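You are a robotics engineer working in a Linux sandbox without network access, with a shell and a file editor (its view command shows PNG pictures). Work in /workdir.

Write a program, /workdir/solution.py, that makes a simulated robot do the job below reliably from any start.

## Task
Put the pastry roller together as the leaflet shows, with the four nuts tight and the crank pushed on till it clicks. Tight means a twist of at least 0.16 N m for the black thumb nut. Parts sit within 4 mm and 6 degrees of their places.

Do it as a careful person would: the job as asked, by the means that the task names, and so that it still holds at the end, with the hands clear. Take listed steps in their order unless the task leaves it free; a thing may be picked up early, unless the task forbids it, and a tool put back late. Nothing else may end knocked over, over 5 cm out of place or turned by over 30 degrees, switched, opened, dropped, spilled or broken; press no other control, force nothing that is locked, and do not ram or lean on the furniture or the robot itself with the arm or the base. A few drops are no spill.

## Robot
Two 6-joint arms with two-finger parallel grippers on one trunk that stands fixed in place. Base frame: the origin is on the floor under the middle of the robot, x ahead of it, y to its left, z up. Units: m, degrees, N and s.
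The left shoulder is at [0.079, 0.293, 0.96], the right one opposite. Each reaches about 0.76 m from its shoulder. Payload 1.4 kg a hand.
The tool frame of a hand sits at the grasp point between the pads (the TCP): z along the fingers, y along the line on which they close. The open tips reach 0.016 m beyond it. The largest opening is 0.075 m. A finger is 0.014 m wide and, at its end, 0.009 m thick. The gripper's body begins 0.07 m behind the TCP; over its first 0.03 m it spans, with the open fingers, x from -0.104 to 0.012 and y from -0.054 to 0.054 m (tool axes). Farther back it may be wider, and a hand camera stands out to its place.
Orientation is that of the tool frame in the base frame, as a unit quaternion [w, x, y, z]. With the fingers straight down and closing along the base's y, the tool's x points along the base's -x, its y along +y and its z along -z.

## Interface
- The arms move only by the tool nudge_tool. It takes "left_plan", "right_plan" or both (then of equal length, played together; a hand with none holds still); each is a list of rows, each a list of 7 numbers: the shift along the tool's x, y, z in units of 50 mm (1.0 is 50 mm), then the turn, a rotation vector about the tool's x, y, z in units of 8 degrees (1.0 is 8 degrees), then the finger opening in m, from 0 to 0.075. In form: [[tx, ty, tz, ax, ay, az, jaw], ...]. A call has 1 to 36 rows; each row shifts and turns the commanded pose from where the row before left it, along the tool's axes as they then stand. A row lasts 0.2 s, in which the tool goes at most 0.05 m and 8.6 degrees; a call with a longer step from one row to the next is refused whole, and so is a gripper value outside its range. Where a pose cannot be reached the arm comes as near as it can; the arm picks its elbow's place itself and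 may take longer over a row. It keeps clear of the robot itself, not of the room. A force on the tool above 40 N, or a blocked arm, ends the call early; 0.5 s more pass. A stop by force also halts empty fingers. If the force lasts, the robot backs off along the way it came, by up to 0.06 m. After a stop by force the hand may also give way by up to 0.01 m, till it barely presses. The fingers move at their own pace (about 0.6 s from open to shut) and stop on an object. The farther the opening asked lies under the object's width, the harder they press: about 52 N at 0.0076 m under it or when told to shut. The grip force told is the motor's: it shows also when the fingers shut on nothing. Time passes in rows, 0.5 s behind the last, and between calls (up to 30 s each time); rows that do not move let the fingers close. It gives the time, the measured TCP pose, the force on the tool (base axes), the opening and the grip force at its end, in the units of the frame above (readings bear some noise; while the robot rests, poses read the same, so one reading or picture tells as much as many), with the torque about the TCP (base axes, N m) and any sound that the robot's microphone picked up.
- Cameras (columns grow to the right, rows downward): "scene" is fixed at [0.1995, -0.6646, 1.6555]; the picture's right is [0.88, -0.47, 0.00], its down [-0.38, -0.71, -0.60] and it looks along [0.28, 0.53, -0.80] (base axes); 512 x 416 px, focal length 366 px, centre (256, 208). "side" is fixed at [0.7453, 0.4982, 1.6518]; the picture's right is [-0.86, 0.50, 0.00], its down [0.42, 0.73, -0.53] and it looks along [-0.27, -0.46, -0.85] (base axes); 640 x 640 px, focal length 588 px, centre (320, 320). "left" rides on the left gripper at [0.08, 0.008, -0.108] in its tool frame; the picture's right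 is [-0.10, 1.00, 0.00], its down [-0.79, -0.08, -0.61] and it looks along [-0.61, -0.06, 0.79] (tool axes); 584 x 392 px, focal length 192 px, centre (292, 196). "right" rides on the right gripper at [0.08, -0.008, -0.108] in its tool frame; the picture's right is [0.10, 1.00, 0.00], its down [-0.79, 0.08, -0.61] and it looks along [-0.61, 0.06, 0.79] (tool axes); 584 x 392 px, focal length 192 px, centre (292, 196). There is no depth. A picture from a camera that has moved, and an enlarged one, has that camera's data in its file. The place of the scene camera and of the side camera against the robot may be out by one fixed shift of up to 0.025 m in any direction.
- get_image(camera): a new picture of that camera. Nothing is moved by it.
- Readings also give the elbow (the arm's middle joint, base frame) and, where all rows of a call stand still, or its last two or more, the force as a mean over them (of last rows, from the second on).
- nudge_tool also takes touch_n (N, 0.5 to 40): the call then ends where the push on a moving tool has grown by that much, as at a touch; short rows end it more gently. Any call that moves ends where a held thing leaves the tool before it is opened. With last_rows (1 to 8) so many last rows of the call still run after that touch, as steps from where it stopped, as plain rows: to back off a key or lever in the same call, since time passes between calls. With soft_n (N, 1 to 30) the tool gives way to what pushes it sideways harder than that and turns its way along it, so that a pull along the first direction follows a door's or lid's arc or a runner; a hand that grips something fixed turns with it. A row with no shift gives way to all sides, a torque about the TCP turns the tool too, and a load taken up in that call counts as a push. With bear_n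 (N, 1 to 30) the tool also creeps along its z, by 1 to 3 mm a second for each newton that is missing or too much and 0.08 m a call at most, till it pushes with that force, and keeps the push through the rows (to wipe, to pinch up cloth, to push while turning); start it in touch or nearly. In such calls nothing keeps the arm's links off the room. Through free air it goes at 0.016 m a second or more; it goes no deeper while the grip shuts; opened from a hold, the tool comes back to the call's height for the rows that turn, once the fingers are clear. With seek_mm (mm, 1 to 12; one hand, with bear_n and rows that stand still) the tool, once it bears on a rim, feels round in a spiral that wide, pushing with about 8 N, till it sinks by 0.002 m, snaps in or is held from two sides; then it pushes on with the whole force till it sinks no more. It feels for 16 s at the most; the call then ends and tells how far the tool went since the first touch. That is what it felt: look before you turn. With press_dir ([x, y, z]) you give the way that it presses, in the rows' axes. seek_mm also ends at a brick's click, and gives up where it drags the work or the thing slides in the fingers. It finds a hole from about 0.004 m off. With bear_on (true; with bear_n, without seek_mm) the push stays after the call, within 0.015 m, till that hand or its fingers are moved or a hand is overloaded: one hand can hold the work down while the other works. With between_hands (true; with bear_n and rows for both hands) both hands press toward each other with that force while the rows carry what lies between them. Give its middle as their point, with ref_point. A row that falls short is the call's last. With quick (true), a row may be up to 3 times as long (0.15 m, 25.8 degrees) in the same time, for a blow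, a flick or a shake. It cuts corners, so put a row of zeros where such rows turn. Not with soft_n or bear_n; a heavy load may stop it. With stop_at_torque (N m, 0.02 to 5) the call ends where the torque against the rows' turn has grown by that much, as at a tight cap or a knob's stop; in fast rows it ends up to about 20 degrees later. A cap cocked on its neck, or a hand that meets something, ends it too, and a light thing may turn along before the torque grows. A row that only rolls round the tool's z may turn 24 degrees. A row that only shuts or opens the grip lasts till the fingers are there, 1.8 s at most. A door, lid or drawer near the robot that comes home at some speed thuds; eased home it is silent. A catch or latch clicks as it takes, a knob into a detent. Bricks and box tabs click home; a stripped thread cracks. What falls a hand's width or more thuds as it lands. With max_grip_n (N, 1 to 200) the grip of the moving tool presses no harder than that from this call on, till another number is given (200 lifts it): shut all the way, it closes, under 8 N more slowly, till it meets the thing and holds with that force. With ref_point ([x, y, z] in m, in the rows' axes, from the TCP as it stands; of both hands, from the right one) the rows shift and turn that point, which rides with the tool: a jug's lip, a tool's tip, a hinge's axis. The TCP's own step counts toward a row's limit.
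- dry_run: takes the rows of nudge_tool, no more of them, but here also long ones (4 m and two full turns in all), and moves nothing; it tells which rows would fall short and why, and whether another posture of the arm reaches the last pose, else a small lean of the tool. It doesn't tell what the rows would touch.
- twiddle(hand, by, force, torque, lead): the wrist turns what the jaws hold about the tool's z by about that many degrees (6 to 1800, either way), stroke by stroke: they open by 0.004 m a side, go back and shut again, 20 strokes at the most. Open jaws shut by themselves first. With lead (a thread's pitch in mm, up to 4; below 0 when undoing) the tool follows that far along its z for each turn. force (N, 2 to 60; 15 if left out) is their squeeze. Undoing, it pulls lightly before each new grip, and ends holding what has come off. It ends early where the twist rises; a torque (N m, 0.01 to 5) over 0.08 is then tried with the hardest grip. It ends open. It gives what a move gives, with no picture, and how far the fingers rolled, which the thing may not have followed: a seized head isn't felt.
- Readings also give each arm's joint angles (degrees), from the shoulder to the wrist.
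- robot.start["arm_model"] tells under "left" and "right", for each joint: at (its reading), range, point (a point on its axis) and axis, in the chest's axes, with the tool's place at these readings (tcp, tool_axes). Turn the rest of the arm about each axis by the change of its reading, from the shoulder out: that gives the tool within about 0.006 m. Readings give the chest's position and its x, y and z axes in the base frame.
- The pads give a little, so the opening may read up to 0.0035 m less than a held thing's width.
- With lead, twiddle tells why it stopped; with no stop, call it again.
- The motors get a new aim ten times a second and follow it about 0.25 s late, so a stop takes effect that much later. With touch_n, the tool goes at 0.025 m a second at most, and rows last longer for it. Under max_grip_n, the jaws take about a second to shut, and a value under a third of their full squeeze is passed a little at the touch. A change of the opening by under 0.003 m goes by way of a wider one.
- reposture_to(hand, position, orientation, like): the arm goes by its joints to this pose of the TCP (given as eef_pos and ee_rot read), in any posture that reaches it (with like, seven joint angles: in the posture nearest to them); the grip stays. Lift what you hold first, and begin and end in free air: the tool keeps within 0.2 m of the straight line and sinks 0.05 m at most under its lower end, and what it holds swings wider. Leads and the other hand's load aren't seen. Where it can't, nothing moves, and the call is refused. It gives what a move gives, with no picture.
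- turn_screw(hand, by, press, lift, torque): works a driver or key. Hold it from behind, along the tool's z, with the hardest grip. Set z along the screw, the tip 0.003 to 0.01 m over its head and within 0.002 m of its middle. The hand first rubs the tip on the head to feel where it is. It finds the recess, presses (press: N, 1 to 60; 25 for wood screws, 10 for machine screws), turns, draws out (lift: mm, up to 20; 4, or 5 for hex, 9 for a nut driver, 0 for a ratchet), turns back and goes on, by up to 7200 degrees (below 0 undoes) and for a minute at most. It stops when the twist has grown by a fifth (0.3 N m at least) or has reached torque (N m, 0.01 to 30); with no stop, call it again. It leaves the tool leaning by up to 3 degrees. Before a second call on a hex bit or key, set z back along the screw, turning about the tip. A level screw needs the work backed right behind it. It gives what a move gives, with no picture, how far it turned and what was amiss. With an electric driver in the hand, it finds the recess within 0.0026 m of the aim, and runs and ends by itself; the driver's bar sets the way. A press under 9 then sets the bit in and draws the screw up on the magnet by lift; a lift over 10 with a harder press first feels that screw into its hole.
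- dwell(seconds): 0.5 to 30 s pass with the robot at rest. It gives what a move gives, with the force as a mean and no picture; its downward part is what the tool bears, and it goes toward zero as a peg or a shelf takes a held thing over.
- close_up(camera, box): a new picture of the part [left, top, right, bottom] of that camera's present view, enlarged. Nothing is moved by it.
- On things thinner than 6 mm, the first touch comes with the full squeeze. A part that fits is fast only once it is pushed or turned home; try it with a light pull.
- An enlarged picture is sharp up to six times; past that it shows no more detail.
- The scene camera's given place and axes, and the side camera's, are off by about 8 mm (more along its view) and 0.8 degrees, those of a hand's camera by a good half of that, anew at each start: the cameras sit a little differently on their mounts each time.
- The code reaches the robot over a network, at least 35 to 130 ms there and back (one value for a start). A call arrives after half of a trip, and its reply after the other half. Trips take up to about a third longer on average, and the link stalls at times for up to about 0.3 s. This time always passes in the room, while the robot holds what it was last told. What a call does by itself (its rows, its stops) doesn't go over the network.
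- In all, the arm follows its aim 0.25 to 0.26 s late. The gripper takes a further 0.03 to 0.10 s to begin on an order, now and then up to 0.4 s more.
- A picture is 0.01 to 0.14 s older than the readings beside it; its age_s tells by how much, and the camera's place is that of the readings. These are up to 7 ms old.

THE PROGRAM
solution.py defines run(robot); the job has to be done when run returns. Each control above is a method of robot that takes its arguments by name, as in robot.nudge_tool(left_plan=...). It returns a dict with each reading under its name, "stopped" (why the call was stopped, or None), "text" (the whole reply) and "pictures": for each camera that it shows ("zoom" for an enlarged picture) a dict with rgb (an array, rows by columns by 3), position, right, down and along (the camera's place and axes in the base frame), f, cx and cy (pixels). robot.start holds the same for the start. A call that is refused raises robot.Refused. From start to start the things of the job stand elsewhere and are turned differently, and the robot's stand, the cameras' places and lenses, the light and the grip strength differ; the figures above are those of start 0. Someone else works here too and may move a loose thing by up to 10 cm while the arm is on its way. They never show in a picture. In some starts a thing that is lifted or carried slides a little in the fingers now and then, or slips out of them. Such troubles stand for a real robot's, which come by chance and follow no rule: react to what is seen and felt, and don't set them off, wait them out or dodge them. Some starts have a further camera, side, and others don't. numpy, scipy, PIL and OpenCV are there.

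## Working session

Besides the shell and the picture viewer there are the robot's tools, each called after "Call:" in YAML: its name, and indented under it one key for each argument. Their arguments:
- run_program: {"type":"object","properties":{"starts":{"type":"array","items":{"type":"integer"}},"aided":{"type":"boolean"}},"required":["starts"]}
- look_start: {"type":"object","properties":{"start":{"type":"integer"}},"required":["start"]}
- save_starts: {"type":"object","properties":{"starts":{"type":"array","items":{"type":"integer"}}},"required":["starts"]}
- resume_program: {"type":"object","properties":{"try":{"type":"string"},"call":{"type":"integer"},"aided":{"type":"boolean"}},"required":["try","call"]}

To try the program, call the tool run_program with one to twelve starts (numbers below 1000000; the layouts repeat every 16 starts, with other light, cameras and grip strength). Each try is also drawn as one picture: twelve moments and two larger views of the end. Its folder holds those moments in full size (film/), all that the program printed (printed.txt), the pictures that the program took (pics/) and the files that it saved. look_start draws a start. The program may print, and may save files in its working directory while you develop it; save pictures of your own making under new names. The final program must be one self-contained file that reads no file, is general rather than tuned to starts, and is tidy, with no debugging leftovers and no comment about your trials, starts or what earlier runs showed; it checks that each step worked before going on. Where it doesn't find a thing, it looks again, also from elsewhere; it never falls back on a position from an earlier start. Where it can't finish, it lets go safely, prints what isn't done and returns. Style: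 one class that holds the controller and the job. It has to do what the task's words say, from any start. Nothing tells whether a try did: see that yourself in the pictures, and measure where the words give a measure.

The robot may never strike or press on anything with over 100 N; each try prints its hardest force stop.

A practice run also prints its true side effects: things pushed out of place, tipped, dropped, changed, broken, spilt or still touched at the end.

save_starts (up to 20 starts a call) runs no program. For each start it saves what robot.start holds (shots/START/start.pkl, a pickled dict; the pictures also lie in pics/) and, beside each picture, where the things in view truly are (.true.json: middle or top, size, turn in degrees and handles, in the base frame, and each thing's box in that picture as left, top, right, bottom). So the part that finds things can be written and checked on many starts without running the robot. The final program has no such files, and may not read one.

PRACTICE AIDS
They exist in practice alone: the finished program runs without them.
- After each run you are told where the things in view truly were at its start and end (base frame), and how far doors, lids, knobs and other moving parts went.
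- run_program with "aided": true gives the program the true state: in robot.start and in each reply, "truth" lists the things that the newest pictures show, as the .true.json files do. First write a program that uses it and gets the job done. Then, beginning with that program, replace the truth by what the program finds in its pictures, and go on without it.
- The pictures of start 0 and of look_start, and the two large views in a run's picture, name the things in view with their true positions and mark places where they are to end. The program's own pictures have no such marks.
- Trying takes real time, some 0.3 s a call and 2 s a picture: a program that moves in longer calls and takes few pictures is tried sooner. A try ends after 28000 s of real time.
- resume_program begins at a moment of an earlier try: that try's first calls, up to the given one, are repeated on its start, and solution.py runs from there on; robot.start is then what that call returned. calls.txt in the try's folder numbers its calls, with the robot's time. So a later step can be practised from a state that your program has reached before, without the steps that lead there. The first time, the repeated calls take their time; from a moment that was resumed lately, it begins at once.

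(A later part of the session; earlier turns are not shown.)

```bash
cd /workdir; cat src/e_plan.py; cat dev/wrap.py
```

```text
    # -------------------------------------------------------------------------------- planning

    @staticmethod
    def dread(arm, q):
        """How near some joint angles are to those in which the present step went wrong."""
        return sum((np.exp(-(norm(q - mishap, axis=-1) / 20) ** 2) for mishap in arm.mishaps), 0 * q[..., 0])

    def rate(self, arm, tools, gaps, floors, costs, relief, moves=LIFT, drop=0.0, least=2, closing=None):
        """Chooses from each row of tool poses the cheapest, counting reach and clearance in.

        The moves have to be within reach as well, with the least leeway.  Gives the costs (infinite
        where none will do), the columns, and how much higher the tool has to stop (up to the drop).
        """
        size = tools.shape[:2]
        gaps, floors, costs = (np.broadcast_to(a, size).copy() for a in (gaps, floors, costs))
        tips = (tools[..., 2, :] @ [0, 0, 16 * MM, 1] - np.abs(tools[..., 2, 0]) * 7 * MM
                - np.abs(tools[..., 2, 1]) * (gaps / 2 + 5 * MM)) - floors - 2.4 * MM
        live = np.nonzero(np.isfinite(costs) & (tools[..., 2, 2] < -0.5) & (tips > -drop))
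        room = np.zeros(size)
        for part in zip(*(np.array_split(index, 1 + len(index) // 20000) for index in live)):
            q = self.joints(arm, moves[:, None] @ tools[part])
            room[part] = leeway(q).min(0)
            costs[part] += 5 * self.dread(arm, q).max(0)
        costs += np.where(room > least, ramp(room, 14, -10) * 8, np.inf) + 3 * ramp(tips, 4.6 * MM, 0)
        costs += 5 * np.arccos(np.clip(-tools[..., 2, 2], -1, 1)) ** 2
        best = Record(costs=np.full(size[0], np.inf), columns=np.zeros(size[0], int),
                      lifts=np.zeros(size[0]))
        order, width = np.argsort(costs), 50 if size[0] == 1 else 1
        level = moves[:2][moves[:2, 2, 3] < MM]
        for first in range(0, min(size[1], 2000 if size[0] == 1 else 64), width):
            rows, ranks = np.nonzero(np.take_along_axis(costs, order[:, first:first + width], 1)
                                     < best.costs[:, None] - (first > 4 * width) * 3)
            columns = order[rows, first + ranks]
            q = self.joints(arm, level[:, None] @ tools[rows, columns])
            lifts = np.maximum(self.shortfall(arm, relief, q, gaps[rows, columns]).max(0),
                               -tips[rows, columns, None]).clip(0)
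            if closing is not None:
                fingers = hand_skin(closing.widths[columns])[:, len(PALM_SKIN):]
                lifts = np.maximum(lifts, self.sunk(closing.relief, act(
                    tools[rows, columns], fingers))[:, [0, 0, 1, 1]])
            totals = (costs[rows, columns][:, None] + [7, 2, 0.6, 0]
                      + np.where(lifts > drop, np.inf, lifts / 0.006))
            for row, column, total, lift in zip(rows, columns, totals, lifts):
                if total.min() < best.costs[row]:
                    best.costs[row], best.columns[row] = total.min(), column
                    best.lifts[row] = lift[total.argmin()]
        return best

    def rate_places(self, arm, kind, places, hold, relief, least=2):
        """For each of the holds: the best of the places to put a part."""
        return self.rate(arm, places.poses @ hold.poses[:, None], hold.widths[:, None] + places.room,
                         act(places.poses, SHAPES[kind].corners)[..., 2].min(1),
                         places.costs + hold.costs[:, None], relief, places.moves, places.drop, least)

    def plan_pick(self, arm, thing, places, relief, near=None):
        """The cheapest grasp by which the arm can take a thing and put it to one of the places;
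        preferably near a given pose."""
        poses = thing.pose @ spins(thing.kind)
        hold = holds(thing.kind, poses)
        onward = self.rate_places(arm, thing.kind, places, hold, relief).costs
        # A far part may have to be taken askew; the closing fingers then turn it.
        askew = len(poses) == 1
        spin, index, yaw, roll, room = grid(
            np.arange(len(poses)), np.flatnonzero(np.isfinite(onward)),
            (0, 15, -15, 30, -30, 45, -45) if askew else [0],
            [0] if "roller" in thing.kind else (0, 8, -8, 16, -16, 24, -24), (12 * MM, 20 * MM))
        if not len(index):
            return Record(cost=np.inf)
        pads = poses[spin] @ hold.poses[index] @ shift(z=PAD)
        centres = shift(*origin(pads).T)
        tilts = twist(np.c_[np.zeros((len(roll), 3)), unit(np.cross(EZ, pads[:, :3, 1])) * roll[:, None]])
        tools = centres @ turn(Z, yaw) @ tilts @ inv(centres) @ pads @ shift(z=-PAD)
        gaps = np.minimum(0.075, hold.widths[index] / np.cos(np.radians(yaw)) + room
                          + 0.02 * np.tan(np.radians(np.abs(yaw) + np.abs(roll) / 2)))
        costs = onward[index] + np.abs(yaw) / 5 + np.abs(roll) / 2 - room / 0.008
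        eyes = origin(tools @ arm.mount) + HOVER
        costs += 8 * hidden(TRUNK.planes[:1], centre_of(thing), eyes)
        if near is not None:
            distance, angle = apart(near, tools)
            costs += np.minimum(3, distance / 0.01 + angle / 10)
        caution = 2.5 * MM * min(thing.misses, 2)
        closing = Record(relief=self.relief(-1, thing) + caution, widths=hold.widths[index])
        best = self.rate(arm, tools[None], gaps, act(thing.pose, thing.body.corners)[:, 2].min(),
                         costs, relief + caution, closing=closing)
        k = best.columns[0]
        return Record(cost=best.costs[0], arm=arm, thing=thing, places=places, tool=tools[k],
                      gap=gaps[k], width=hold.widths[index[k]], skew=abs(yaw[k]) + abs(roll[k]),
                      grip=inv(spins(thing.kind)[spin[k]] @ hold.poses[index[k]]))

    def plan_place(self, arm, places):
        """The pose in which to let go of the load, at the cheapest of the places, or None."""
        hold = Record(poses=inv(arm.grip)[None], widths=np.array([arm.width]), costs=np.zeros(1))
        best = self.rate_places(arm, arm.load.kind, places, hold, self.relief(floor=-1), 0.3)
        if np.isfinite(best.costs[0]):
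            return shift(z=best.lifts[0]) @ places.poses[best.columns[0]]

    def places_of(self, seat):
        moves = shift(*np.outer(seat.way_in, [0, 1]))
        if seat.kind == "nut":
            moves = np.r_[moves, seat.pose @ turn(Z, [40, -40]) @ inv(seat.pose)]
        return Record(poses=self.base.pose @ seat.poses, costs=seat.costs,
                      moves=self.base.pose @ moves @ inv(self.base.pose), drop=seat.drop,
                      room=0 if seat.kind == "crank" else SEAT_ROOM)

    def stands(self, thing, places, relief, turns):
        """Free places on the table where a thing lies so many turns from upright, with the cost
        of going on from there to its places."""
        kind = thing.kind
        rest = next(way for way, count in [resting(thing), *rests(kind)] if count == turns)
        x, y, yaw = grid(np.arange(0.22, 0.6, 0.015), np.arange(-0.6, 0.6, 0.015),
                         np.arange(0, 360, 15) if kind != "nut" or turns else [0])
        poses = shift(x, y, self.ground(x, y)) @ turn(Z, yaw) @ rest
        i, j = map_cells(act(poses, thing.body.skin[::max(1, len(thing.body.skin) // 50)]))
        costs = np.where((self.level[i, j] & (relief[i, j, 2] < self.table())).all(1), 0, np.inf)
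        costs += 2 * (relief[i, j, 3] > self.table()).any(1)
        for end in (thing.pose, places.poses[0]):
            costs += 2 * (norm(origin(poses - end)[:, :2], axis=1) / 0.3) ** 2
        chosen = np.argsort(costs - self.dice.gumbel(0, 2.5, len(costs)))[:200]
        poses, costs = poses[chosen], costs[chosen] + 6 * thing.regrasps
        places = self.stands(thing, places, relief, turns - 1) if turns else places
        hold, onward = holds(kind, rest @ spins(kind)), []
        tools = poses[:, None, None] @ spins(kind)[::2, None] @ hold.poses
        tools = tools.reshape(len(poses), -1, 4, 4)
        for arm in self.arms:
            ahead = self.rate_places(arm, kind, places, hold, relief).costs
            onward.append(self.rate(arm, tools, np.resize(hold.widths, tools.shape[1]) + 0.02,
                                    self.table(), np.resize(ahead, tools.shape[1]), relief).costs)
        costs = costs + np.min(onward, 0)
        best = np.argsort(costs)[:len(costs) // (2 if len(spins(kind)) > 1 else 1)]
        return Record(poses=(poses[best, None] @ twins(kind)).reshape(-1, 4, 4), moves=LIFT,
                      costs=np.repeat(costs[best], len(twins(kind))), drop=8 * MM,
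                      room=STAND_ROOM)

    def detours(self, thing, places, relief):
        """Yields stands where a thing lies a turn nearer to upright, then ones where it lies as
        it does now."""
        turns = resting(thing)[1]
        for count in range(max(0, turns - 1), turns + 1):
            yield self.stands(thing, places, relief, count)

    def ground(self, x, y):
        """The height of the table, or of a tray's floor."""
        points, heights = np.c_[x, y, 0 * x], self.table() + 0 * x
        for tray in self.loose("tray"):
            within = (np.abs(act(inv(tray.pose), points)) < TRAY * MM)[:, :2].all(1)
            heights = heights + TRAY_FLOOR * MM * within
        return heights

    def plan_fetch(self, things, places):
        """The best grasp of any of the things, for their places or else for a stand on the way."""
        relief = self.relief(floor=-1)
        plans = [self.plan_pick(arm, thing, places, relief) for thing in things for arm in self.arms]
        for thing in things if min(plan.cost for plan in plans) > DETOUR else ():
            for stands in self.detours(thing, places, relief):
                plans += [self.plan_pick(arm, thing, stands, relief) for arm in self.arms]
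                if min(plan.cost for plan in plans[-2:]) < np.inf:
                    break
        return min(plans, key=lambda plan: plan.cost)

    def plan_drag(self, thing):
        """The level shift that best takes a thing to open ground within easy reach."""
        angles, lengths = grid(np.arange(0, 360, 15), (0.03, 0.06, 0.09))
        pulls, points = turn(Z, angles)[:, :3, 0] * lengths[:, None], act(thing.pose, thing.body.skin)
        swept = points + np.linspace(0, 1, 16)[:, None, None, None] * pulls[:, None]
        heights, ends = self.relief(-1, thing)[map_cells(swept)], swept[-1].mean(1)
        blocked = (heights[..., 0] > swept[..., Z] + 4 * MM).mean(-1)
        reach = norm(ends[:, None, :2] - np.array([*SHOULDER.values()])[:, :2], axis=2).min(1)
        slender = np.ptp(points[:, Z]) / np.ptp(points @ unit(pulls).T, axis=0)
        costs = (200 * (blocked.max(0) - blocked[0]) + 8 * (heights[-1, ..., 3] > self.table()).mean(-1)
                 + ((reach - 0.4) / 0.08) ** 2 + 10 * ramp(slender, 1, 1.6)
                 + 50 * ((ends[:, X] < 0.23) | (np.abs(ends[:, Y]) > 0.6)))
        return pulls[np.argmin(costs - self.dice.gumbel(0, 0.3, len(costs)))]


# ===== development wrapper =====
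import pickle, time, traceback
np.set_printoptions(linewidth=200, suppress=True, precision=2)
_LOG = open('log.txt', 'w', buffering=1)
def S6(x): return np.round(np.r_[x[:3]*1e3, x[3:]], 1)
def P6(T): return np.round(np.r_[T[:3,3]*1e3, np.degrees(np.arctan2(T[1,0],T[0,0])), np.degrees(np.arccos(np.clip(T[2,2],-1,1)))], 1)
import os
START=int(os.getcwd().split("start")[-1]) if "start" in os.getcwd() else -1
FORCE=[]
CAP=[1450]
class Capped(BaseException): pass
class Spy:
    def __init__(s, r): s._r=r; s.start=r.start; s.Refused=r.Refused; s.n=0; s.truth=r.start.get('truth'); s.t=r.start.get('t',0); s.last=None
    def __getattr__(s, name):
        f=getattr(s._r,name)
        def call(**k):
            if s.n>CAP[0]: log('CAPPED'); raise Capped()
            s.n+=1; r=f(**k); s.last=r; s.t=r.get('t',s.t)
            if r.get('truth') is not None and r.get('pictures'): s.truth=r['truth']
            if r.get('stopped'): log('   STOPPED', name, r['stopped'])
            for key in r:
                if 'out of reach' in key or 'sound' in key or 'heard' in key: log('   NOTE', key, r[key])
            return r
        return call
SPY=[None]
def log(*a): print('[%d %.0f]'%(SPY[0].n, SPY[0].t), *a, file=_LOG)
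_fit=fit; LASTFIT=[]
def fit(body, pose, pictures, covariance, widths, blocks=None, mean=None):
    f=_fit(body,pose,pictures,covariance,widths,blocks,mean); LASTFIT.append((body,Record(**vars(f)),pictures,blocks,pose)); del LASTFIT[:-18]; return f
_locate=locate; LASTLOC=[None]; LASTLOCS=[]
def locate(body,pose,picture,*a,**k):
    f=_locate(body,pose,picture,*a,**k); f.picture=picture; LASTLOC[0]=f; LASTLOCS.append(f); del LASTLOCS[:-12]; return f
def overlay(picture, items, name):
    im=np.ascontiguousarray(picture.rgb[:,:,::-1])
    for body,pose,blocks,col in items:
        pts=act(pose,outline(body,pose,picture)[0]); pts=pts[in_view(picture,pts,blocks)]
        for u in project(picture,pts): cv2.circle(im,(int(u[0]*16),int(u[1]*16)),8,col,-1,cv2.LINE_AA,4)
    cv2.imwrite(name,im,[cv2.IMWRITE_JPEG_QUALITY,88])
class Dev(Assembler):
    def __init__(s, robot):
        SPY[0]=Spy(robot); s.shots=[]; s.small=[]; super().__init__(SPY[0])
    def photo(s, arm, box=None):
        p=super().photo(arm,box); p.n=SPY[0].n; p.truth=SPY[0].truth
        s.shots.append(dict(n=p.n,arm=arm.name,q=p.q,gap=p.gap,f=p.f,centre=p.centre,pose=p.pose,tool=p.tool,white=p.white,truth=p.truth,box=box)); return p
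    def expose(s, arm, box):
        r=super().expose(arm,box); open('shots.txt','a').write('%d\n'%SPY[0].n)
        if arm.mount is not None and apart(r[1],arm.nominal)[0]>2.5*MM: log('SWAY',S6(untwist(inv(arm.nominal)@r[1])))
        return r
    def calibrate_mount(s, arm):
        m=arm.mount.copy(); ok=super().calibrate_mount(arm); log('mount',arm.name,ok,S6(untwist(m@inv(arm.mount))),'score %.2f'%max(f[1].score for f in LASTFIT[-18:]),arm.white); return ok
    def sight_base(s, pictures, *a, **k):
        b=s.base_pose(s.state); r=super().sight_base(pictures,*a,**k); body,f,_,blocks,_=LASTFIT[-1]
        log('base',pictures[0].arm.name,'pic',pictures[0].n,'score %.2f share %.2f'%(f.score,f.share),'innov',S6(untwist(inv(b)@f.pose)),'->',s.state[-4:]*[1e3,1e3,1e3,1],'' if r.good else 'FAILED')
        if not r.good or f.score<.45: overlay(pictures[0],[(body,f.pose,blocks,(255,0,255))],'o%04d_base.jpg'%pictures[0].n)
        return r
    def sight(s, thing, picture, *a, **k):
        b=thing.pose; r=super().sight(thing,picture,*a,**k); f=LASTLOC[0]
        log('sight',thing.kind,'pic',picture.n,'merit %.2f score %.2f share %.2f'%(f.merit,f.score,f.share),'moved',S6(untwist(inv(b)@f.pose)),'' if r else 'FAILED')
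        picture.items=getattr(picture,'items',[])+[(thing.body,f.pose,s.blocks(thing),(255,0,255) if r else (0,0,255))]
        overlay(picture,picture.items,'o%04d_sight.jpg'%picture.n); return r
    def sight_around(s, thing, picture):
        super().sight_around(thing,picture); overlay(picture,picture.items+[(t.body,t.pose,None,(255,255,0)) for t in s.loose('tray')],'o%04d_sight.jpg'%picture.n)
    def inspect(s, arm, *a, **k):
        g=arm.grip; r=False
        try: super().inspect(arm,*a,**k); r=True
        finally:
            f=LASTLOC[0]; picture=f.picture
            log('inspect' if s.holding(arm) else 'EMPTY',arm.load.kind,'pic',picture.n,'merit %.2f score %.2f share %.2f gap %.1f'%(f.merit,f.score,f.share,arm.gap*1e3),'moved',S6(untwist(inv(picture.tool)@f.pose@inv(g))),'' if r else 'FAILED')
            overlay(picture,[(arm.load.body,f.pose,None,(255,0,255))],'o%04d_hand.jpg'%picture.n)
    def pick(s, plan):
        log('PICK',plan.thing.kind,plan.arm.name,'cost %.1f skew %d gap %.0f'%(plan.cost,plan.skew,plan.gap*1e3),'tool',P6(plan.tool),'grip',S6(untwist(inv(plan.grip)))[:3]); super().pick(plan)
    def seating(s, thing, seat, *a):
        del LASTLOCS[:]
        try: r=super().seating(thing,seat,*a); log('SEATED',thing.kind,S6(r),'merits',np.array([f.merit for f in LASTLOCS])); return r
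        finally:
            if LASTLOCS: f=max(LASTLOCS,key=lambda f:f.merit); p=f.picture; overlay(p,[(thing.body,f.pose,s.blocks(thing),(255,0,255))],'o%04d_seat.jpg'%p.n)
    def recover(s, e, seat):
        log('SETBACK',e); print('[%d]'%SPY[0].n,e); s.dump('back%d.pkl'%SPY[0].n); super().recover(e,seat)
    def drag(s, thing):
        log('DRAG',thing.kind,P6(thing.pose)); super().drag(thing)
    def set_jaws(s, arm, opening, **k):
        r=super().set_jaws(arm,opening,**k)
        if opening==0: log('  shut %.1f'%(arm.gap*1e3))
        return r
    def refind(s, thing, *a):
        p=thing.pose; super().refind(thing,*a); log('REFIND',thing.kind,P6(p),'->',P6(thing.pose),'missing' if thing.missing else '')
    def search(s, kind, count, pictures, *a, **k):
        r=super().search(kind,count,pictures,*a,**k); log('search',kind,len(pictures),*['%s %.2f'%(P6(t.pose),t.merit) for t in r]); return r
    def turn_nut(s, arm, tools, slowly):
        r=super().turn_nut(arm,tools,slowly); log('  stroke','SLOW' if slowly else '',len(tools),r,'T',s.reply[arm.name+'_torque'],'F',s.reply[arm.name+'_contact_force'],'gap %.1f'%(arm.gap*1e3)); return r
    def install(s, seat):
        k=[x is seat for x in LEAFLET].index(True); k=k+100*any(t.home and t.seat is seat.pose for t in s.things); log('STEP',k,seat.kind); super().install(seat); s.dump('s%d.pkl'%(k+1)); log('DUMP',k+1)
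    def push_crank(s, arm, start, steps):
        if steps==5 and START in FORCE: steps=0
        r=super().push_crank(arm,start,steps); log('PUSH',s.clicked,'%.0f mm'%(apart(start,r)[0]*1e3),'F',s.base.pose[:3,:3].T@s.reply[arm.name+'_contact_force']); return r
    def release(s, arm, *a):
        log('  release',arm.load.kind,P6(inv(s.base.pose)@s.pose(arm)@arm.grip)); super().release(arm,*a)
    def enter(s, arm, seat):
        s.entering=True
        try: return super().enter(arm,seat)
        finally: s.entering=False
    def view_machine(s, arm):
        r=super().view_machine(arm); s.seen=r[1]; return r
    def follow(s, arm, path, *a, **k):
        r=super().follow(arm,path,*a,**k)
        if getattr(s,'entering',0) and len(a) and np.ndim(a[0])==0 and a[0]==0.006:
            log('  ENTER',r,'aim',P6(inv(s.seen)@s.pose(arm,path[-1])@arm.grip),'at',P6(inv(s.seen)@s.pose(arm)@arm.grip),'F',s.seen[:3,:3].T@s.reply[arm.name+'_contact_force'])
        return r
    def glide(s, arm, goal, *a, **k):
        r=super().glide(arm,goal,*a,**k)
        if not r or miss(s.pose(arm),goal)>5*MM: log('    glide',r,'off',S6(np.r_[origin(s.pose(arm)-goal),untwist(inv(goal)@s.pose(arm))[3:]]),'F',s.reply[arm.name+'_contact_force'])
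        return r
    def survey(s):
        super().survey()
        for t in s.things: log('thing',t.kind,P6(t.pose),'%.2f'%getattr(t,'merit',0),'%.2f'%getattr(t,'stub',0))
        s.dump('s0.pkl'); log('DUMP',0)
    def make_way(s, seat):
        super().make_way(seat); log('MADE WAY',seat.kind)
    def press(s, *a):
        log('PRESS'); super().press(*a)
    def settle(s, arm, goal, *a, **k):
        n=SPY[0].n; e=S6(untwist(inv(goal)@s.pose(arm))); super().settle(arm,goal,*a,**k); log('  settle',SPY[0].n-n,e,'->',S6(untwist(inv(goal)@s.pose(arm))))
    def send(s, arm, aims, **k):
        a0,q0=arm.aim,arm.q; r=super().send(arm,aims,**k)
        open('joints.txt','a').write(' '.join(['%d %d %d %d %d'%(SPY[0].n,arm.name=='right',r,arm.load is not None,len(aims))]+['%.3f'%v for v in np.r_[a0,q0,arm.aim,arm.q,arm.way,arm.stickiness]])+'\n'); return r
    def drive(s, arm, goal, relief):
        ok=super().drive(arm,goal,relief)
        if not ok: log('drive failed',arm.name,arm.q,goal)
        return ok
    def dump(s, name='state.pkl', **more):
        pickle.dump(dict(state=s.state,doubt=s.doubt,arms=[dict(vars(a),load=None if a.load is None else [t is a.load for t in s.things].index(True)) for a in s.arms],things=[{k:v for k,v in vars(t).items() if k!='body'} for t in s.things],shots=s.shots,far=s.far,level=s.level,**more),open(name,'wb'))
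    def restore(s, name):
        d=pickle.load(open(name,'rb')); s.state,s.doubt=d['state'],d['doubt']; s.far=d.get('far',.62); s.level=d.get('level')
        s.things=[Record(**{'home':t['seat'] is not None,'misses':0,'regrasps':0,'astray':False,'missing':False,**t},body=SHAPES[t['kind']]) for t in d['things']]; s.base=s.things[0]
        for t in s.things:
            if t.seat is not None: t.seat=min([x for x in LEAFLET if x.kind==t.kind],key=lambda x:norm(origin(x.pose-t.seat))).pose
        s.arms=[Record(**{'mishaps':[],**a}) for a in d['arms']]
        for a in s.arms:
            if not hasattr(a,'stickiness'): a.stickiness=np.full(6,.9)
            if not hasattr(a,'f'): a.f=[x['f'] for x in d['shots'] if x['arm']==a.name][0]; a.size=(584,392)
        for a in s.arms: a.load=None if a.load is None else s.things[a.load]
        return d
```

```bash
cd /workdir; cat src/f_act.py; cat src/g_nut.py
```

```text
    # ---------------------------------------------------------------------- picking and placing

    def footing(self, thing):
        """How far a thing's lowest point is believed to be above the ground."""
        foot = act(thing.pose, thing.body.corners)[:, 2].min() - 2 * MM * ("roller" in thing.kind)
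        return foot - self.ground(*thing.pose[:2, 3:])[0]

    def sight(self, thing, picture):
        """Measures a loose thing anew; tells whether the picture shows it there."""
        pose, middle, blocks = thing.pose, thing.body.skin.mean(0), self.blocks(thing)
        if thing.astray:
            found = locate(thing.body, pose, picture, spread(5, 5, pose, middle), blocks)
        else:
            pose = shift(z=-self.footing(thing)) @ pose
            found = locate(thing.body, pose, picture, spread(
                np.array([5, 5, 2]), np.array([1.5, 1.5, 3]), pose, middle), blocks)
        if found.merit > FOUND and found.share > 0.25:
            thing.pose = found.pose
        if found.share > 0.6:
            thing.missing = thing.pose is not found.pose
        return thing.pose is found.pose

    def sight_around(self, thing, picture):
        """Measures the loose things next to a thing in the same picture."""
        for other in self.loose(*KIT, "long roller", "tray"):
            nearest = norm(act(other.pose, other.body.skin) - origin(thing.pose), axis=1).min()
            if other is thing or nearest > 0.08:
                continue
            if other.kind != "tray":
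                self.sight(other, picture)
                continue
            other.pose[2, 3] = self.table() + np.clip(self.footing(thing), -3 * MM, 3 * MM)
            doubt = spread(np.array([4, 4, 0.01]), np.array([0.01, 0.01, 0.7]), other.pose)
            found = locate(other.body, other.pose, picture, doubt, self.blocks(other))
            if found.merit > PLAIN:
                other.pose = found.pose

    def holding(self, arm):
        return arm.load is not None and arm.gap > max(arm.width - 4 * MM, 0.6 * MM)

    def inspect(self, arm, slide=1.0):
        """Measures how the load sits in the hand, unless the machine hides it."""
        load = arm.load
        load.pose = self.pose(arm) @ arm.grip
        picture = self.photo_of(arm, act(load.pose, load.body.corners), 0.012)
        for slide in (slide, 2.5) if self.holding(arm) else ():
            doubt = spread(np.array([4 * slide, 0.8, 4 * slide]), np.array([1.5, 6 * slide, 1.5]),
                           arm.grip, act(inv(arm.grip), [PAD * EZ])[0])
            found = locate(load.body, load.pose, picture, doubt, self.blocks(load))
            if found.share < 0.45 and slide < 1:
                return
            if found.merit > (FOUND if slide > 2 else SURE):
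                arm.grip, load.pose = inv(picture.tool) @ found.pose, found.pose
                return
        raise Setback(f"the {load.kind} does not sit in the hand as it should")

    def go(self, arm, tool):
        self.attempt = arm, self.reach(arm, tool[None])[0]
        if not self.travel(*self.attempt):
            raise Setback("the arm did not get to where it had to go")

    @staticmethod
    def is_far(thing):
        return min(norm((origin(thing.pose) - shoulder)[:2]) for shoulder in SHOULDER.values()) > 0.6

    def hover_by(self, arm, thing, tool):
        """Hovers over a grasp and measures the thing and its neighbours, from farther off if the
        view is blocked."""
        for offset in (HOVER, (0.03, 0, 0.1)):
            self.go(arm, shift(*offset) @ tool)
            picture = self.photo_of(arm, act(thing.pose, thing.body.corners), 0.05)
            if self.sight(thing, picture):
                self.sight_around(thing, picture)
                if offset is not HOVER:
                    self.go(arm, shift(*HOVER) @ tool)
                return
            if thing.missing:
                break
        raise Setback(f"the {thing.kind} is not where it was", thing)

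    def approach(self, things, places):
        """Hovers over one of the things; gives a grasp that suits what the camera sees there."""
        plan = self.plan_fetch(things, places)
        for _ in range(4):
            if np.isinf(plan.cost) or plan.cost > STRAIN and self.is_far(things[0]):
                self.drag(things[0])
                plan = self.plan_fetch(things, places)
            if np.isinf(plan.cost):
                break
            arm, thing, hover = plan.arm, plan.thing, plan.tool
            self.set_jaws(arm, plan.gap)
            self.hover_by(arm, thing, hover)
            plan = self.plan_pick(arm, thing, plan.places, self.relief(floor=-1), hover)
            if np.isinf(plan.cost):
                plan = self.plan_fetch([thing], places)
            elif np.all(np.array(apart(hover, plan.tool)) < (0.02, 17)):
                return plan
        raise Setback(f"no grasp for the {things[0].kind} is within reach")

    def pick(self, plan):
        arm, goal = plan.arm, plan.tool
        if abs(plan.gap - arm.jaw) > 3 * MM:
            self.set_jaws(arm, plan.gap)
        self.settle(arm, shift(*HOVER * 0.7) @ goal, 2.5 * MM, EZ, tries=3)
        self.glide(arm, goal, 0.012)
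        if miss(self.pose(arm), goal) < 9 * MM:
            self.settle(arm, goal, 1.6 * MM, tries=1)
            self.settle(arm, goal, 3.5 * MM, tries=2)
        if miss(self.pose(arm), goal) > 5 * MM:
            self.glide(arm, shift(*HOVER) @ goal)
            plan.thing.misses += 1
            raise Setback(f"the fingers did not get to the {plan.thing.kind}")
        self.set_jaws(arm, 0)
        arm.load, arm.grip, arm.width = plan.thing, plan.grip, plan.width
        if not self.holding(arm) or arm.gap > plan.width + 1.2 * MM:
            arm.load = None
            self.set_jaws(arm, plan.gap)
            self.glide(arm, shift(*HOVER) @ goal)
            plan.thing.misses += 1
            raise Setback(f"the fingers did not close on the {plan.thing.kind}", plan.thing)
        self.glide(arm, shift(*HOVER) @ goal)
        self.inspect(arm)
        plan.thing.misses = 0

    def release(self, arm, way_out, room=SEAT_ROOM):
        """Lets go; a heavy load's weight is handed over first, so that the arm does not spring."""
        if "roller" in arm.load.kind:
            self.ease(arm)
        self.set_jaws(arm, min(0.075, arm.gap + room))
        arm.load.pose, arm.load = self.pose(arm) @ arm.grip, None
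        self.glide(arm, shift(*way_out) @ self.pose(arm))

    def set_down(self, arm, places, planned=()):
        """Puts the load on a free spot, from where it is best taken to the places."""
        thing = arm.load
        thing.pose = self.pose(arm) @ arm.grip
        for stands in chain(planned, self.detours(thing, places, self.relief(floor=-1))):
            pose = self.plan_place(arm, stands)
            if pose is not None:
                break
        else:
            raise Setback(f"there is no room to put the {thing.kind} down")
        self.go(arm, shift(*HOVER) @ pose @ inv(arm.grip))
        self.glide(arm, pose @ inv(arm.grip), 0.012)
        self.release(arm, HOVER, stands.room)
        thing.pose, thing.astray, thing.regrasps = pose, False, thing.regrasps + 1
        if not self.sight(thing, self.photo_of(arm, act(pose, thing.body.corners), 0.03)):
            thing.missing = True

    def fetch(self, seat):
        """Takes a part for the seat, by way of a stand if need be; gives the arm that holds it."""
        things = self.loose(seat.kind)
        for _ in range(5):
            things = [thing for thing in things if not thing.missing] or things
            if things[0].missing:
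                self.refind(things[0])
            plan = self.approach(things, self.places_of(seat))
            self.pick(plan)
            arm, things = plan.arm, [plan.thing]
            if self.plan_place(arm, self.places_of(seat)) is not None:
                return arm
            self.set_down(arm, self.places_of(seat), [plan.places] * (plan.places.moves is LIFT))
        raise Setback(f"the {seat.kind} cannot be brought to its place")

    # -------------------------------------------------------------------------------- building

    def view_machine(self, arm):
        """Measures the load and the base; gives a picture, and the base's pose as the hand has to
        take it in this posture."""
        if arm.load is not None:
            self.inspect(arm, 0.5)
        for _ in range(2):
            picture = self.photo_of(arm, act(self.base.pose, self.base.body.corners), 0.005)
            found = self.sight_base([picture])
            if not found.good and found.share > 0.2:
                found = self.sight_base([picture], (8, 5, 3, 1.5, 0.7, 0.4), least=0.38)
            if found.good or found.share <= 0.2:
                return self.register(picture), found.pose
            self.read(self.robot.dwell(seconds=2))
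        raise Setback("the base is not where it was", self.base)

    def align(self, arm, local, within, way):
        """Brings the load to a pose in the base's frame; gives the base's pose for this posture."""
        for _ in range(4):
            _, base = self.view_machine(arm)
            goal, way_now = base @ local @ inv(arm.grip), base[:3, :3] @ way
            if miss(self.pose(arm), goal, way_now) < 1.3 * within:
                break
            self.settle(arm, goal, within, way_now)
        return base

    def hover_over(self, arm, seat):
        """Takes the load to the start of its way in; gives its pose there and the one in which to
        let go, both in the base's frame."""
        place = self.plan_place(arm, self.places_of(seat))
        if place is None:
            raise Setback(f"the {seat.kind} cannot be put in as it is held")
        local = inv(self.base.pose) @ place
        above = shift(*(seat.way_in - origin(local - seat.pose)).clip(0)) @ local
        self.go(arm, self.base.pose @ shift(z=0.008) @ above @ inv(arm.grip))
        return above, local

    def fingertips(self, thing, point, moves=LIFT):
        """The arm and the pose with which shut fingers best touch a thing at a point."""
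        yaw, pitch, roll = grid(np.arange(-180, 180, 15), np.arange(-45, 46, 7.5), np.arange(-48, 49, 8))
        tools = shift(*point) @ hanging(yaw, pitch, roll) @ shift(z=-17 * MM)
        relief, plans = self.relief(-1, thing), []
        for arm in self.arms:
            effort = np.abs(self.joints(arm, tools) - arm.q).max(1) / 20 + np.abs(roll) / 10
            plans.append((self.rate(arm, tools[None], 0, self.table(), effort, relief, moves), arm))
        best, arm = min(plans, key=lambda plan: plan[0].costs[0])
        if np.isinf(best.costs[0]):
            raise Setback(f"the {thing.kind} is out of reach")
        self.set_jaws(arm, 0)
        return arm, tools[best.columns[0]]

    def press(self, thing, local):
        """Pushes down on a part with shut fingers, as far as a point in the base's frame."""
        arm, tool = self.fingertips(thing, act(self.base.pose, [local])[0])
        above, below = shift(z=np.array([0.04, -0.012])) @ inv(self.base.pose) @ tool
        self.go(arm, self.base.pose @ above)
        _, base = self.view_machine(arm)
        self.settle(arm, base @ above, 1.5 * MM, EZ)
        self.glide(arm, base @ below, 0.01, rest=1)
        self.glide(arm, base @ above, start=base @ below)
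        self.set_jaws(arm, 0.05)

    def drag(self, thing):
        """Draws a part that cannot be grasped to a better place, with shut fingers on top of it."""
        points = act(thing.pose, thing.body.skin)
        top = points[points[:, 2] > points[:, 2].max() - 1.5 * MM]
        before = top[norm(top - top.mean(0), axis=1).argmin()]
        spot, pull = act(inv(thing.pose), [before]), shift(*self.plan_drag(thing))
        arm, tool = self.fingertips(thing, before, np.r_[[pull], LIFT])
        self.hover_by(arm, thing, tool)
        tool = shift(*act(thing.pose, spot)[0] - before) @ tool
        depth = 4 * MM + 0.03 * norm(origin(tool)[:2] - SHOULDER[arm.name][:2]) ** 2
        self.glide(arm, shift(z=0.015) @ tool)
        self.settle(arm, shift(z=0.01) @ tool, 2 * MM, tries=2)
        tools = shift(z=np.array([0.01, -depth, -depth, 0.04])) @ [tool, tool, pull @ tool, pull @ tool]
        self.follow(arm, self.legs(arm, tools), 0.008)
        self.set_jaws(arm, 0.05)
        thing.pose = pull @ thing.pose
        self.refind(thing)

    def onlooker(self, point):
        """An arm whose camera has a point of the machine in view."""
        arm = min(self.arms, key=lambda arm: norm(origin(self.pose(arm)) - point))
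        if norm(origin(self.pose(arm)) - point) > 0.18:
            arm = self.nearer_arm(point)
            self.look_at(arm, point, 0.28)
        return arm

    def seating(self, thing, seat):
        """Finds a part on the base, at its seat or stuck above it; gives its offset from there."""
        place = origin(self.base.pose @ seat.pose)
        doubt = spread(1.5, np.array([6 if seat.kind == "crank" else 1.5, 1.5, 1.5]))
        arm, postures = self.onlooker(place), []
        for _ in range(3):
            if postures:
                self.look_at(arm, place, 0.26, postures)
            picture, base = self.view_machine(arm)
            fits = [locate(thing.body, pose, picture, doubt, self.blocks(thing))
                    for pose in base @ seat.landings]
            best = max(fits, key=lambda found: found.merit + 0.12 * (found is fits[0]))
            if best.merit > FOUND:
                thing.pose = self.base.pose @ inv(base) @ best.pose
                return untwist(inv(base @ seat.pose) @ best.pose)
            postures.append(arm.q)
        raise Setback(f"the {thing.kind} is not on the base", thing)

    def enter(self, arm, seat):
        """Takes the load a little way into its seat; if it meets the rim, it feels for the way in
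        at spots ever farther around.

        Gives the tool's pose there, and the one in which to let go.
        """
        above, local = self.hover_over(arm, seat)
        way, axes = unit(seat.way_in), turn(Y, 90 * (seat.kind == "crank"))
        if "roller" in seat.kind:
            above = shift(z=0.026) @ local
        start, end = origin(np.array([above, local]) - seat.pose) @ way
        depths = np.maximum([start, seat.rim - 7 * MM, seat.rim - 12 * MM], end) - start
        spots, bias = scatter(4.5 * MM, seat.play), np.zeros(2)
        for group in np.split(spots, range(4, len(spots), 6)):
            base = self.align(arm, above, (1.7 if seat.kind in FRAMES else 1) * MM, way)
            frame, last = base @ axes, [self.pose(arm)]
            for spot in group:
                poses = frame @ shift(*spot - bias, depths) @ inv(axes) @ above
                tools = poses @ inv(arm.grip)
                ran = self.follow(arm, self.legs(arm, [*last, *tools[:2]]), 0.006)
                error = origin(self.pose(arm) @ arm.grip - poses[1]) @ frame[:3, :3]
                last = [tools[1], tools[0]]
                if ran and error[Z] < 4.5 * MM:
                    ran, last[0] = self.glide(arm, tools[2], 0.006, tools[1]), tools[2]
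                    if origin(self.pose(arm) @ arm.grip - poses[2]) @ frame[:3, Z] < 5.5 * MM:
                        return tools[2], base @ local @ inv(arm.grip)
                if not (ran and self.holding(arm)):
                    break
                bias += 0.6 * (error[:2].clip(-4 * MM, 4 * MM) - bias)
            self.glide(arm, base @ above @ inv(arm.grip), start=last[0] if ran else None)
        raise Setback(f"the {seat.kind} does not go in")

    def insert(self, arm, seat):
        """Lowers the load to its seat and lets go."""
        entered, seated = self.enter(arm, seat)
        self.glide(arm, seated, 0.012, start=entered)
        top = self.base.pose @ shift(*seat.way_in) @ seat.pose
        self.release(arm, max(0.03, origin(top - seated @ arm.grip)[Z]) * EZ)

    def confirm(self, thing, seat):
        """Makes sure that a part sits at its place; a block that sticks is pressed home."""
        for _ in range(4):
            offset = self.seating(thing, seat)
            if seat.kind not in BLOCKS or offset[Z] < 3.5 * MM:
                break
            self.press(thing, origin(seat.pose) + thing.body.corners[:, Z].max() * EZ)
        if norm(offset[:3] * [1, 1, 0.7]) > 3.8 * MM or norm(offset[3:]) > 5:
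            raise Setback(f"the {thing.kind} does not sit at its place", thing)

    # ------------------------------------------------------------------------------------ nuts

    def stroke(self, arm, nut, pose, grips):
        """The longest clockwise turn of a nut about a pose in the base's frame that the arm can
        make with one of the grips; gives the nut's poses along it, and the grip."""
        poses = pose @ turn(Z, np.arange(360, -360, -STROKE_STEP))
        tools = self.base.pose @ poses @ inv(grips)[:, None]
        q = self.joints(arm, tools)
        free = np.minimum(leeway(q), leeway(self.joints(arm, shift(z=0.01) @ tools))) > 2
        free[free] = self.clearance(arm, self.relief(without=nut), q[free], NUT_GAP) > 0
        lengths = np.zeros(free.shape, int)
        for k in range(len(poses)):
            lengths[:, k] = np.minimum(STROKE // STROKE_STEP, lengths[:, k - 1] + 1) * free[:, k]
        starts = np.take_along_axis(self.dread(arm, q), np.arange(len(poses)) - (lengths - 1).clip(0), 1)
        worth = lengths * grips[:, 2, 2, None] ** 4 / (1 + starts)
        row, end = np.unravel_index(worth.argmax(), worth.shape)
        return poses[end + 1 - lengths[row, end]:end + 1], grips[row]

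    def start_nut(self, arm, seat):
        """Turns the nut on its stud with a slight wobble, till a light pull shows that the thread
        has caught."""
        nut, up = arm.load, shift(*seat.way_in)
        for wobble in np.array([2, 3, 3, 4, 4]) * MM:
            poses, _ = self.stroke(arm, nut, shift(z=0.008) @ seat.pose, arm.grip[None])
            if len(poses) * STROKE_STEP < 45:
                break
            poses = shift(z=-0.008) @ poses
            self.go(arm, self.base.pose @ shift(z=0.008) @ up @ poses[0] @ inv(arm.grip))
            base = self.align(arm, up @ poses[0], 1 * MM, EZ)
            tools = base @ shift(z=2 * MM) @ spiral(wobble, len(poses)) @ poses @ inv(arm.grip)
            self.glide(arm, tools[0], 0.005)
            self.follow(arm, self.joints(arm, tools), len(poses) * 0.24 * MM)
            pulled = base @ shift(z=0.023) @ poses[-1] @ inv(arm.grip)
            self.glide(arm, pulled, 0.005, start=tools[-1], rest=1)
            if self.holding(arm) and origin(pulled - self.pose(arm))[Z] > 8.5 * MM:
                self.glide(arm, shift(z=-0.014) @ pulled, 0.005, start=pulled)
                return self.release(arm, 0.03 * EZ)
        raise Setback("the nut does not catch the thread")

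    def turn_nut(self, arm, tools, slowly):
        """Plays a stroke, in small steps once the nut resists; gives how far it got, and whether
        the twist became firm."""
        path = self.joints(arm, tools)
        if not slowly and self.follow(arm, path, stop_at_torque=0.25):
            return len(path), False
        first = 0 if slowly else norm(path - arm.q, axis=1).argmin()
        for k in range(first, min(first + 15, len(path) - 1)):
            self.follow(arm, path[k:k + 2], rest=2)
            if self.reply[arm.name + "_torque"][Z] > TIGHT:
                return k + 2, True
        return min(first + 16, len(path)), False

    def tighten(self, nut, seat):
        """Runs a nut down its stud, stroke by stroke, till it takes a firm twist in two grips in a
        row; the second is higher, so that a finger that jams cannot feign it."""
        height = np.clip(self.seating(nut, seat)[Z], 0, 0.009)
        pitches = np.array([0, 10, -10, 20, -20, 30, -30])
        grips = inv(shift(z=15 * MM) @ hanging(0, pitches) @ shift(z=-PAD))
        plans = [(*self.stroke(arm, nut, nut.seat, grips), arm) for arm in self.arms]
        poses, grip, arm = max(plans, key=lambda plan: len(plan[0]) / (1 + len(plan[2].mishaps))
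                               - 50 * norm(origin(self.pose(plan[2]) - nut.pose)))
        if len(poses) * STROKE_STEP < 30:
            raise Setback("the nut cannot be turned from here")
        tools = poses @ inv(grip)
        self.set_jaws(arm, NUT_GAP)
        self.go(arm, self.base.pose @ shift(z=0.04) @ tools[0])
        _, base = self.view_machine(arm)
        self.settle(arm, base @ shift(z=0.028) @ tools[0], 3 * MM, EZ, tries=2)
        self.glide(arm, base @ shift(z=height) @ tools[0], 0.012)
        firm = turned = 0
        while firm < 2 and turned < 11 * 360:
            stroke = base @ shift(z=max(0, height - turned * THREAD / 360) + 2 * MM * firm) @ tools
            self.settle(arm, stroke[0], 2.5 * MM, tries=2)
            self.set_jaws(arm, 0)
            count, tight = self.turn_nut(arm, stroke, firm > 0) if arm.gap > 0.024 else (0, False)
            self.set_jaws(arm, NUT_GAP)
            if not count:
                break
            firm, turned = (firm + 1) * tight, turned + count * STROKE_STEP
            if firm < 2:
                self.follow(arm, np.r_[[arm.q], self.joints(arm, stroke[count - 1::-1])], rest=1)
        self.glide(arm, shift(z=0.04) @ self.pose(arm))
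        down = self.seating(nut, seat)[Z] < 4 * MM
        if turned >= 11 * 360 and not down:
            nut.misses += 1
            raise Setback("the nut does not run down its stud", nut)
        if firm < 2 or not down:
            raise Setback("the nut is not tight")
```

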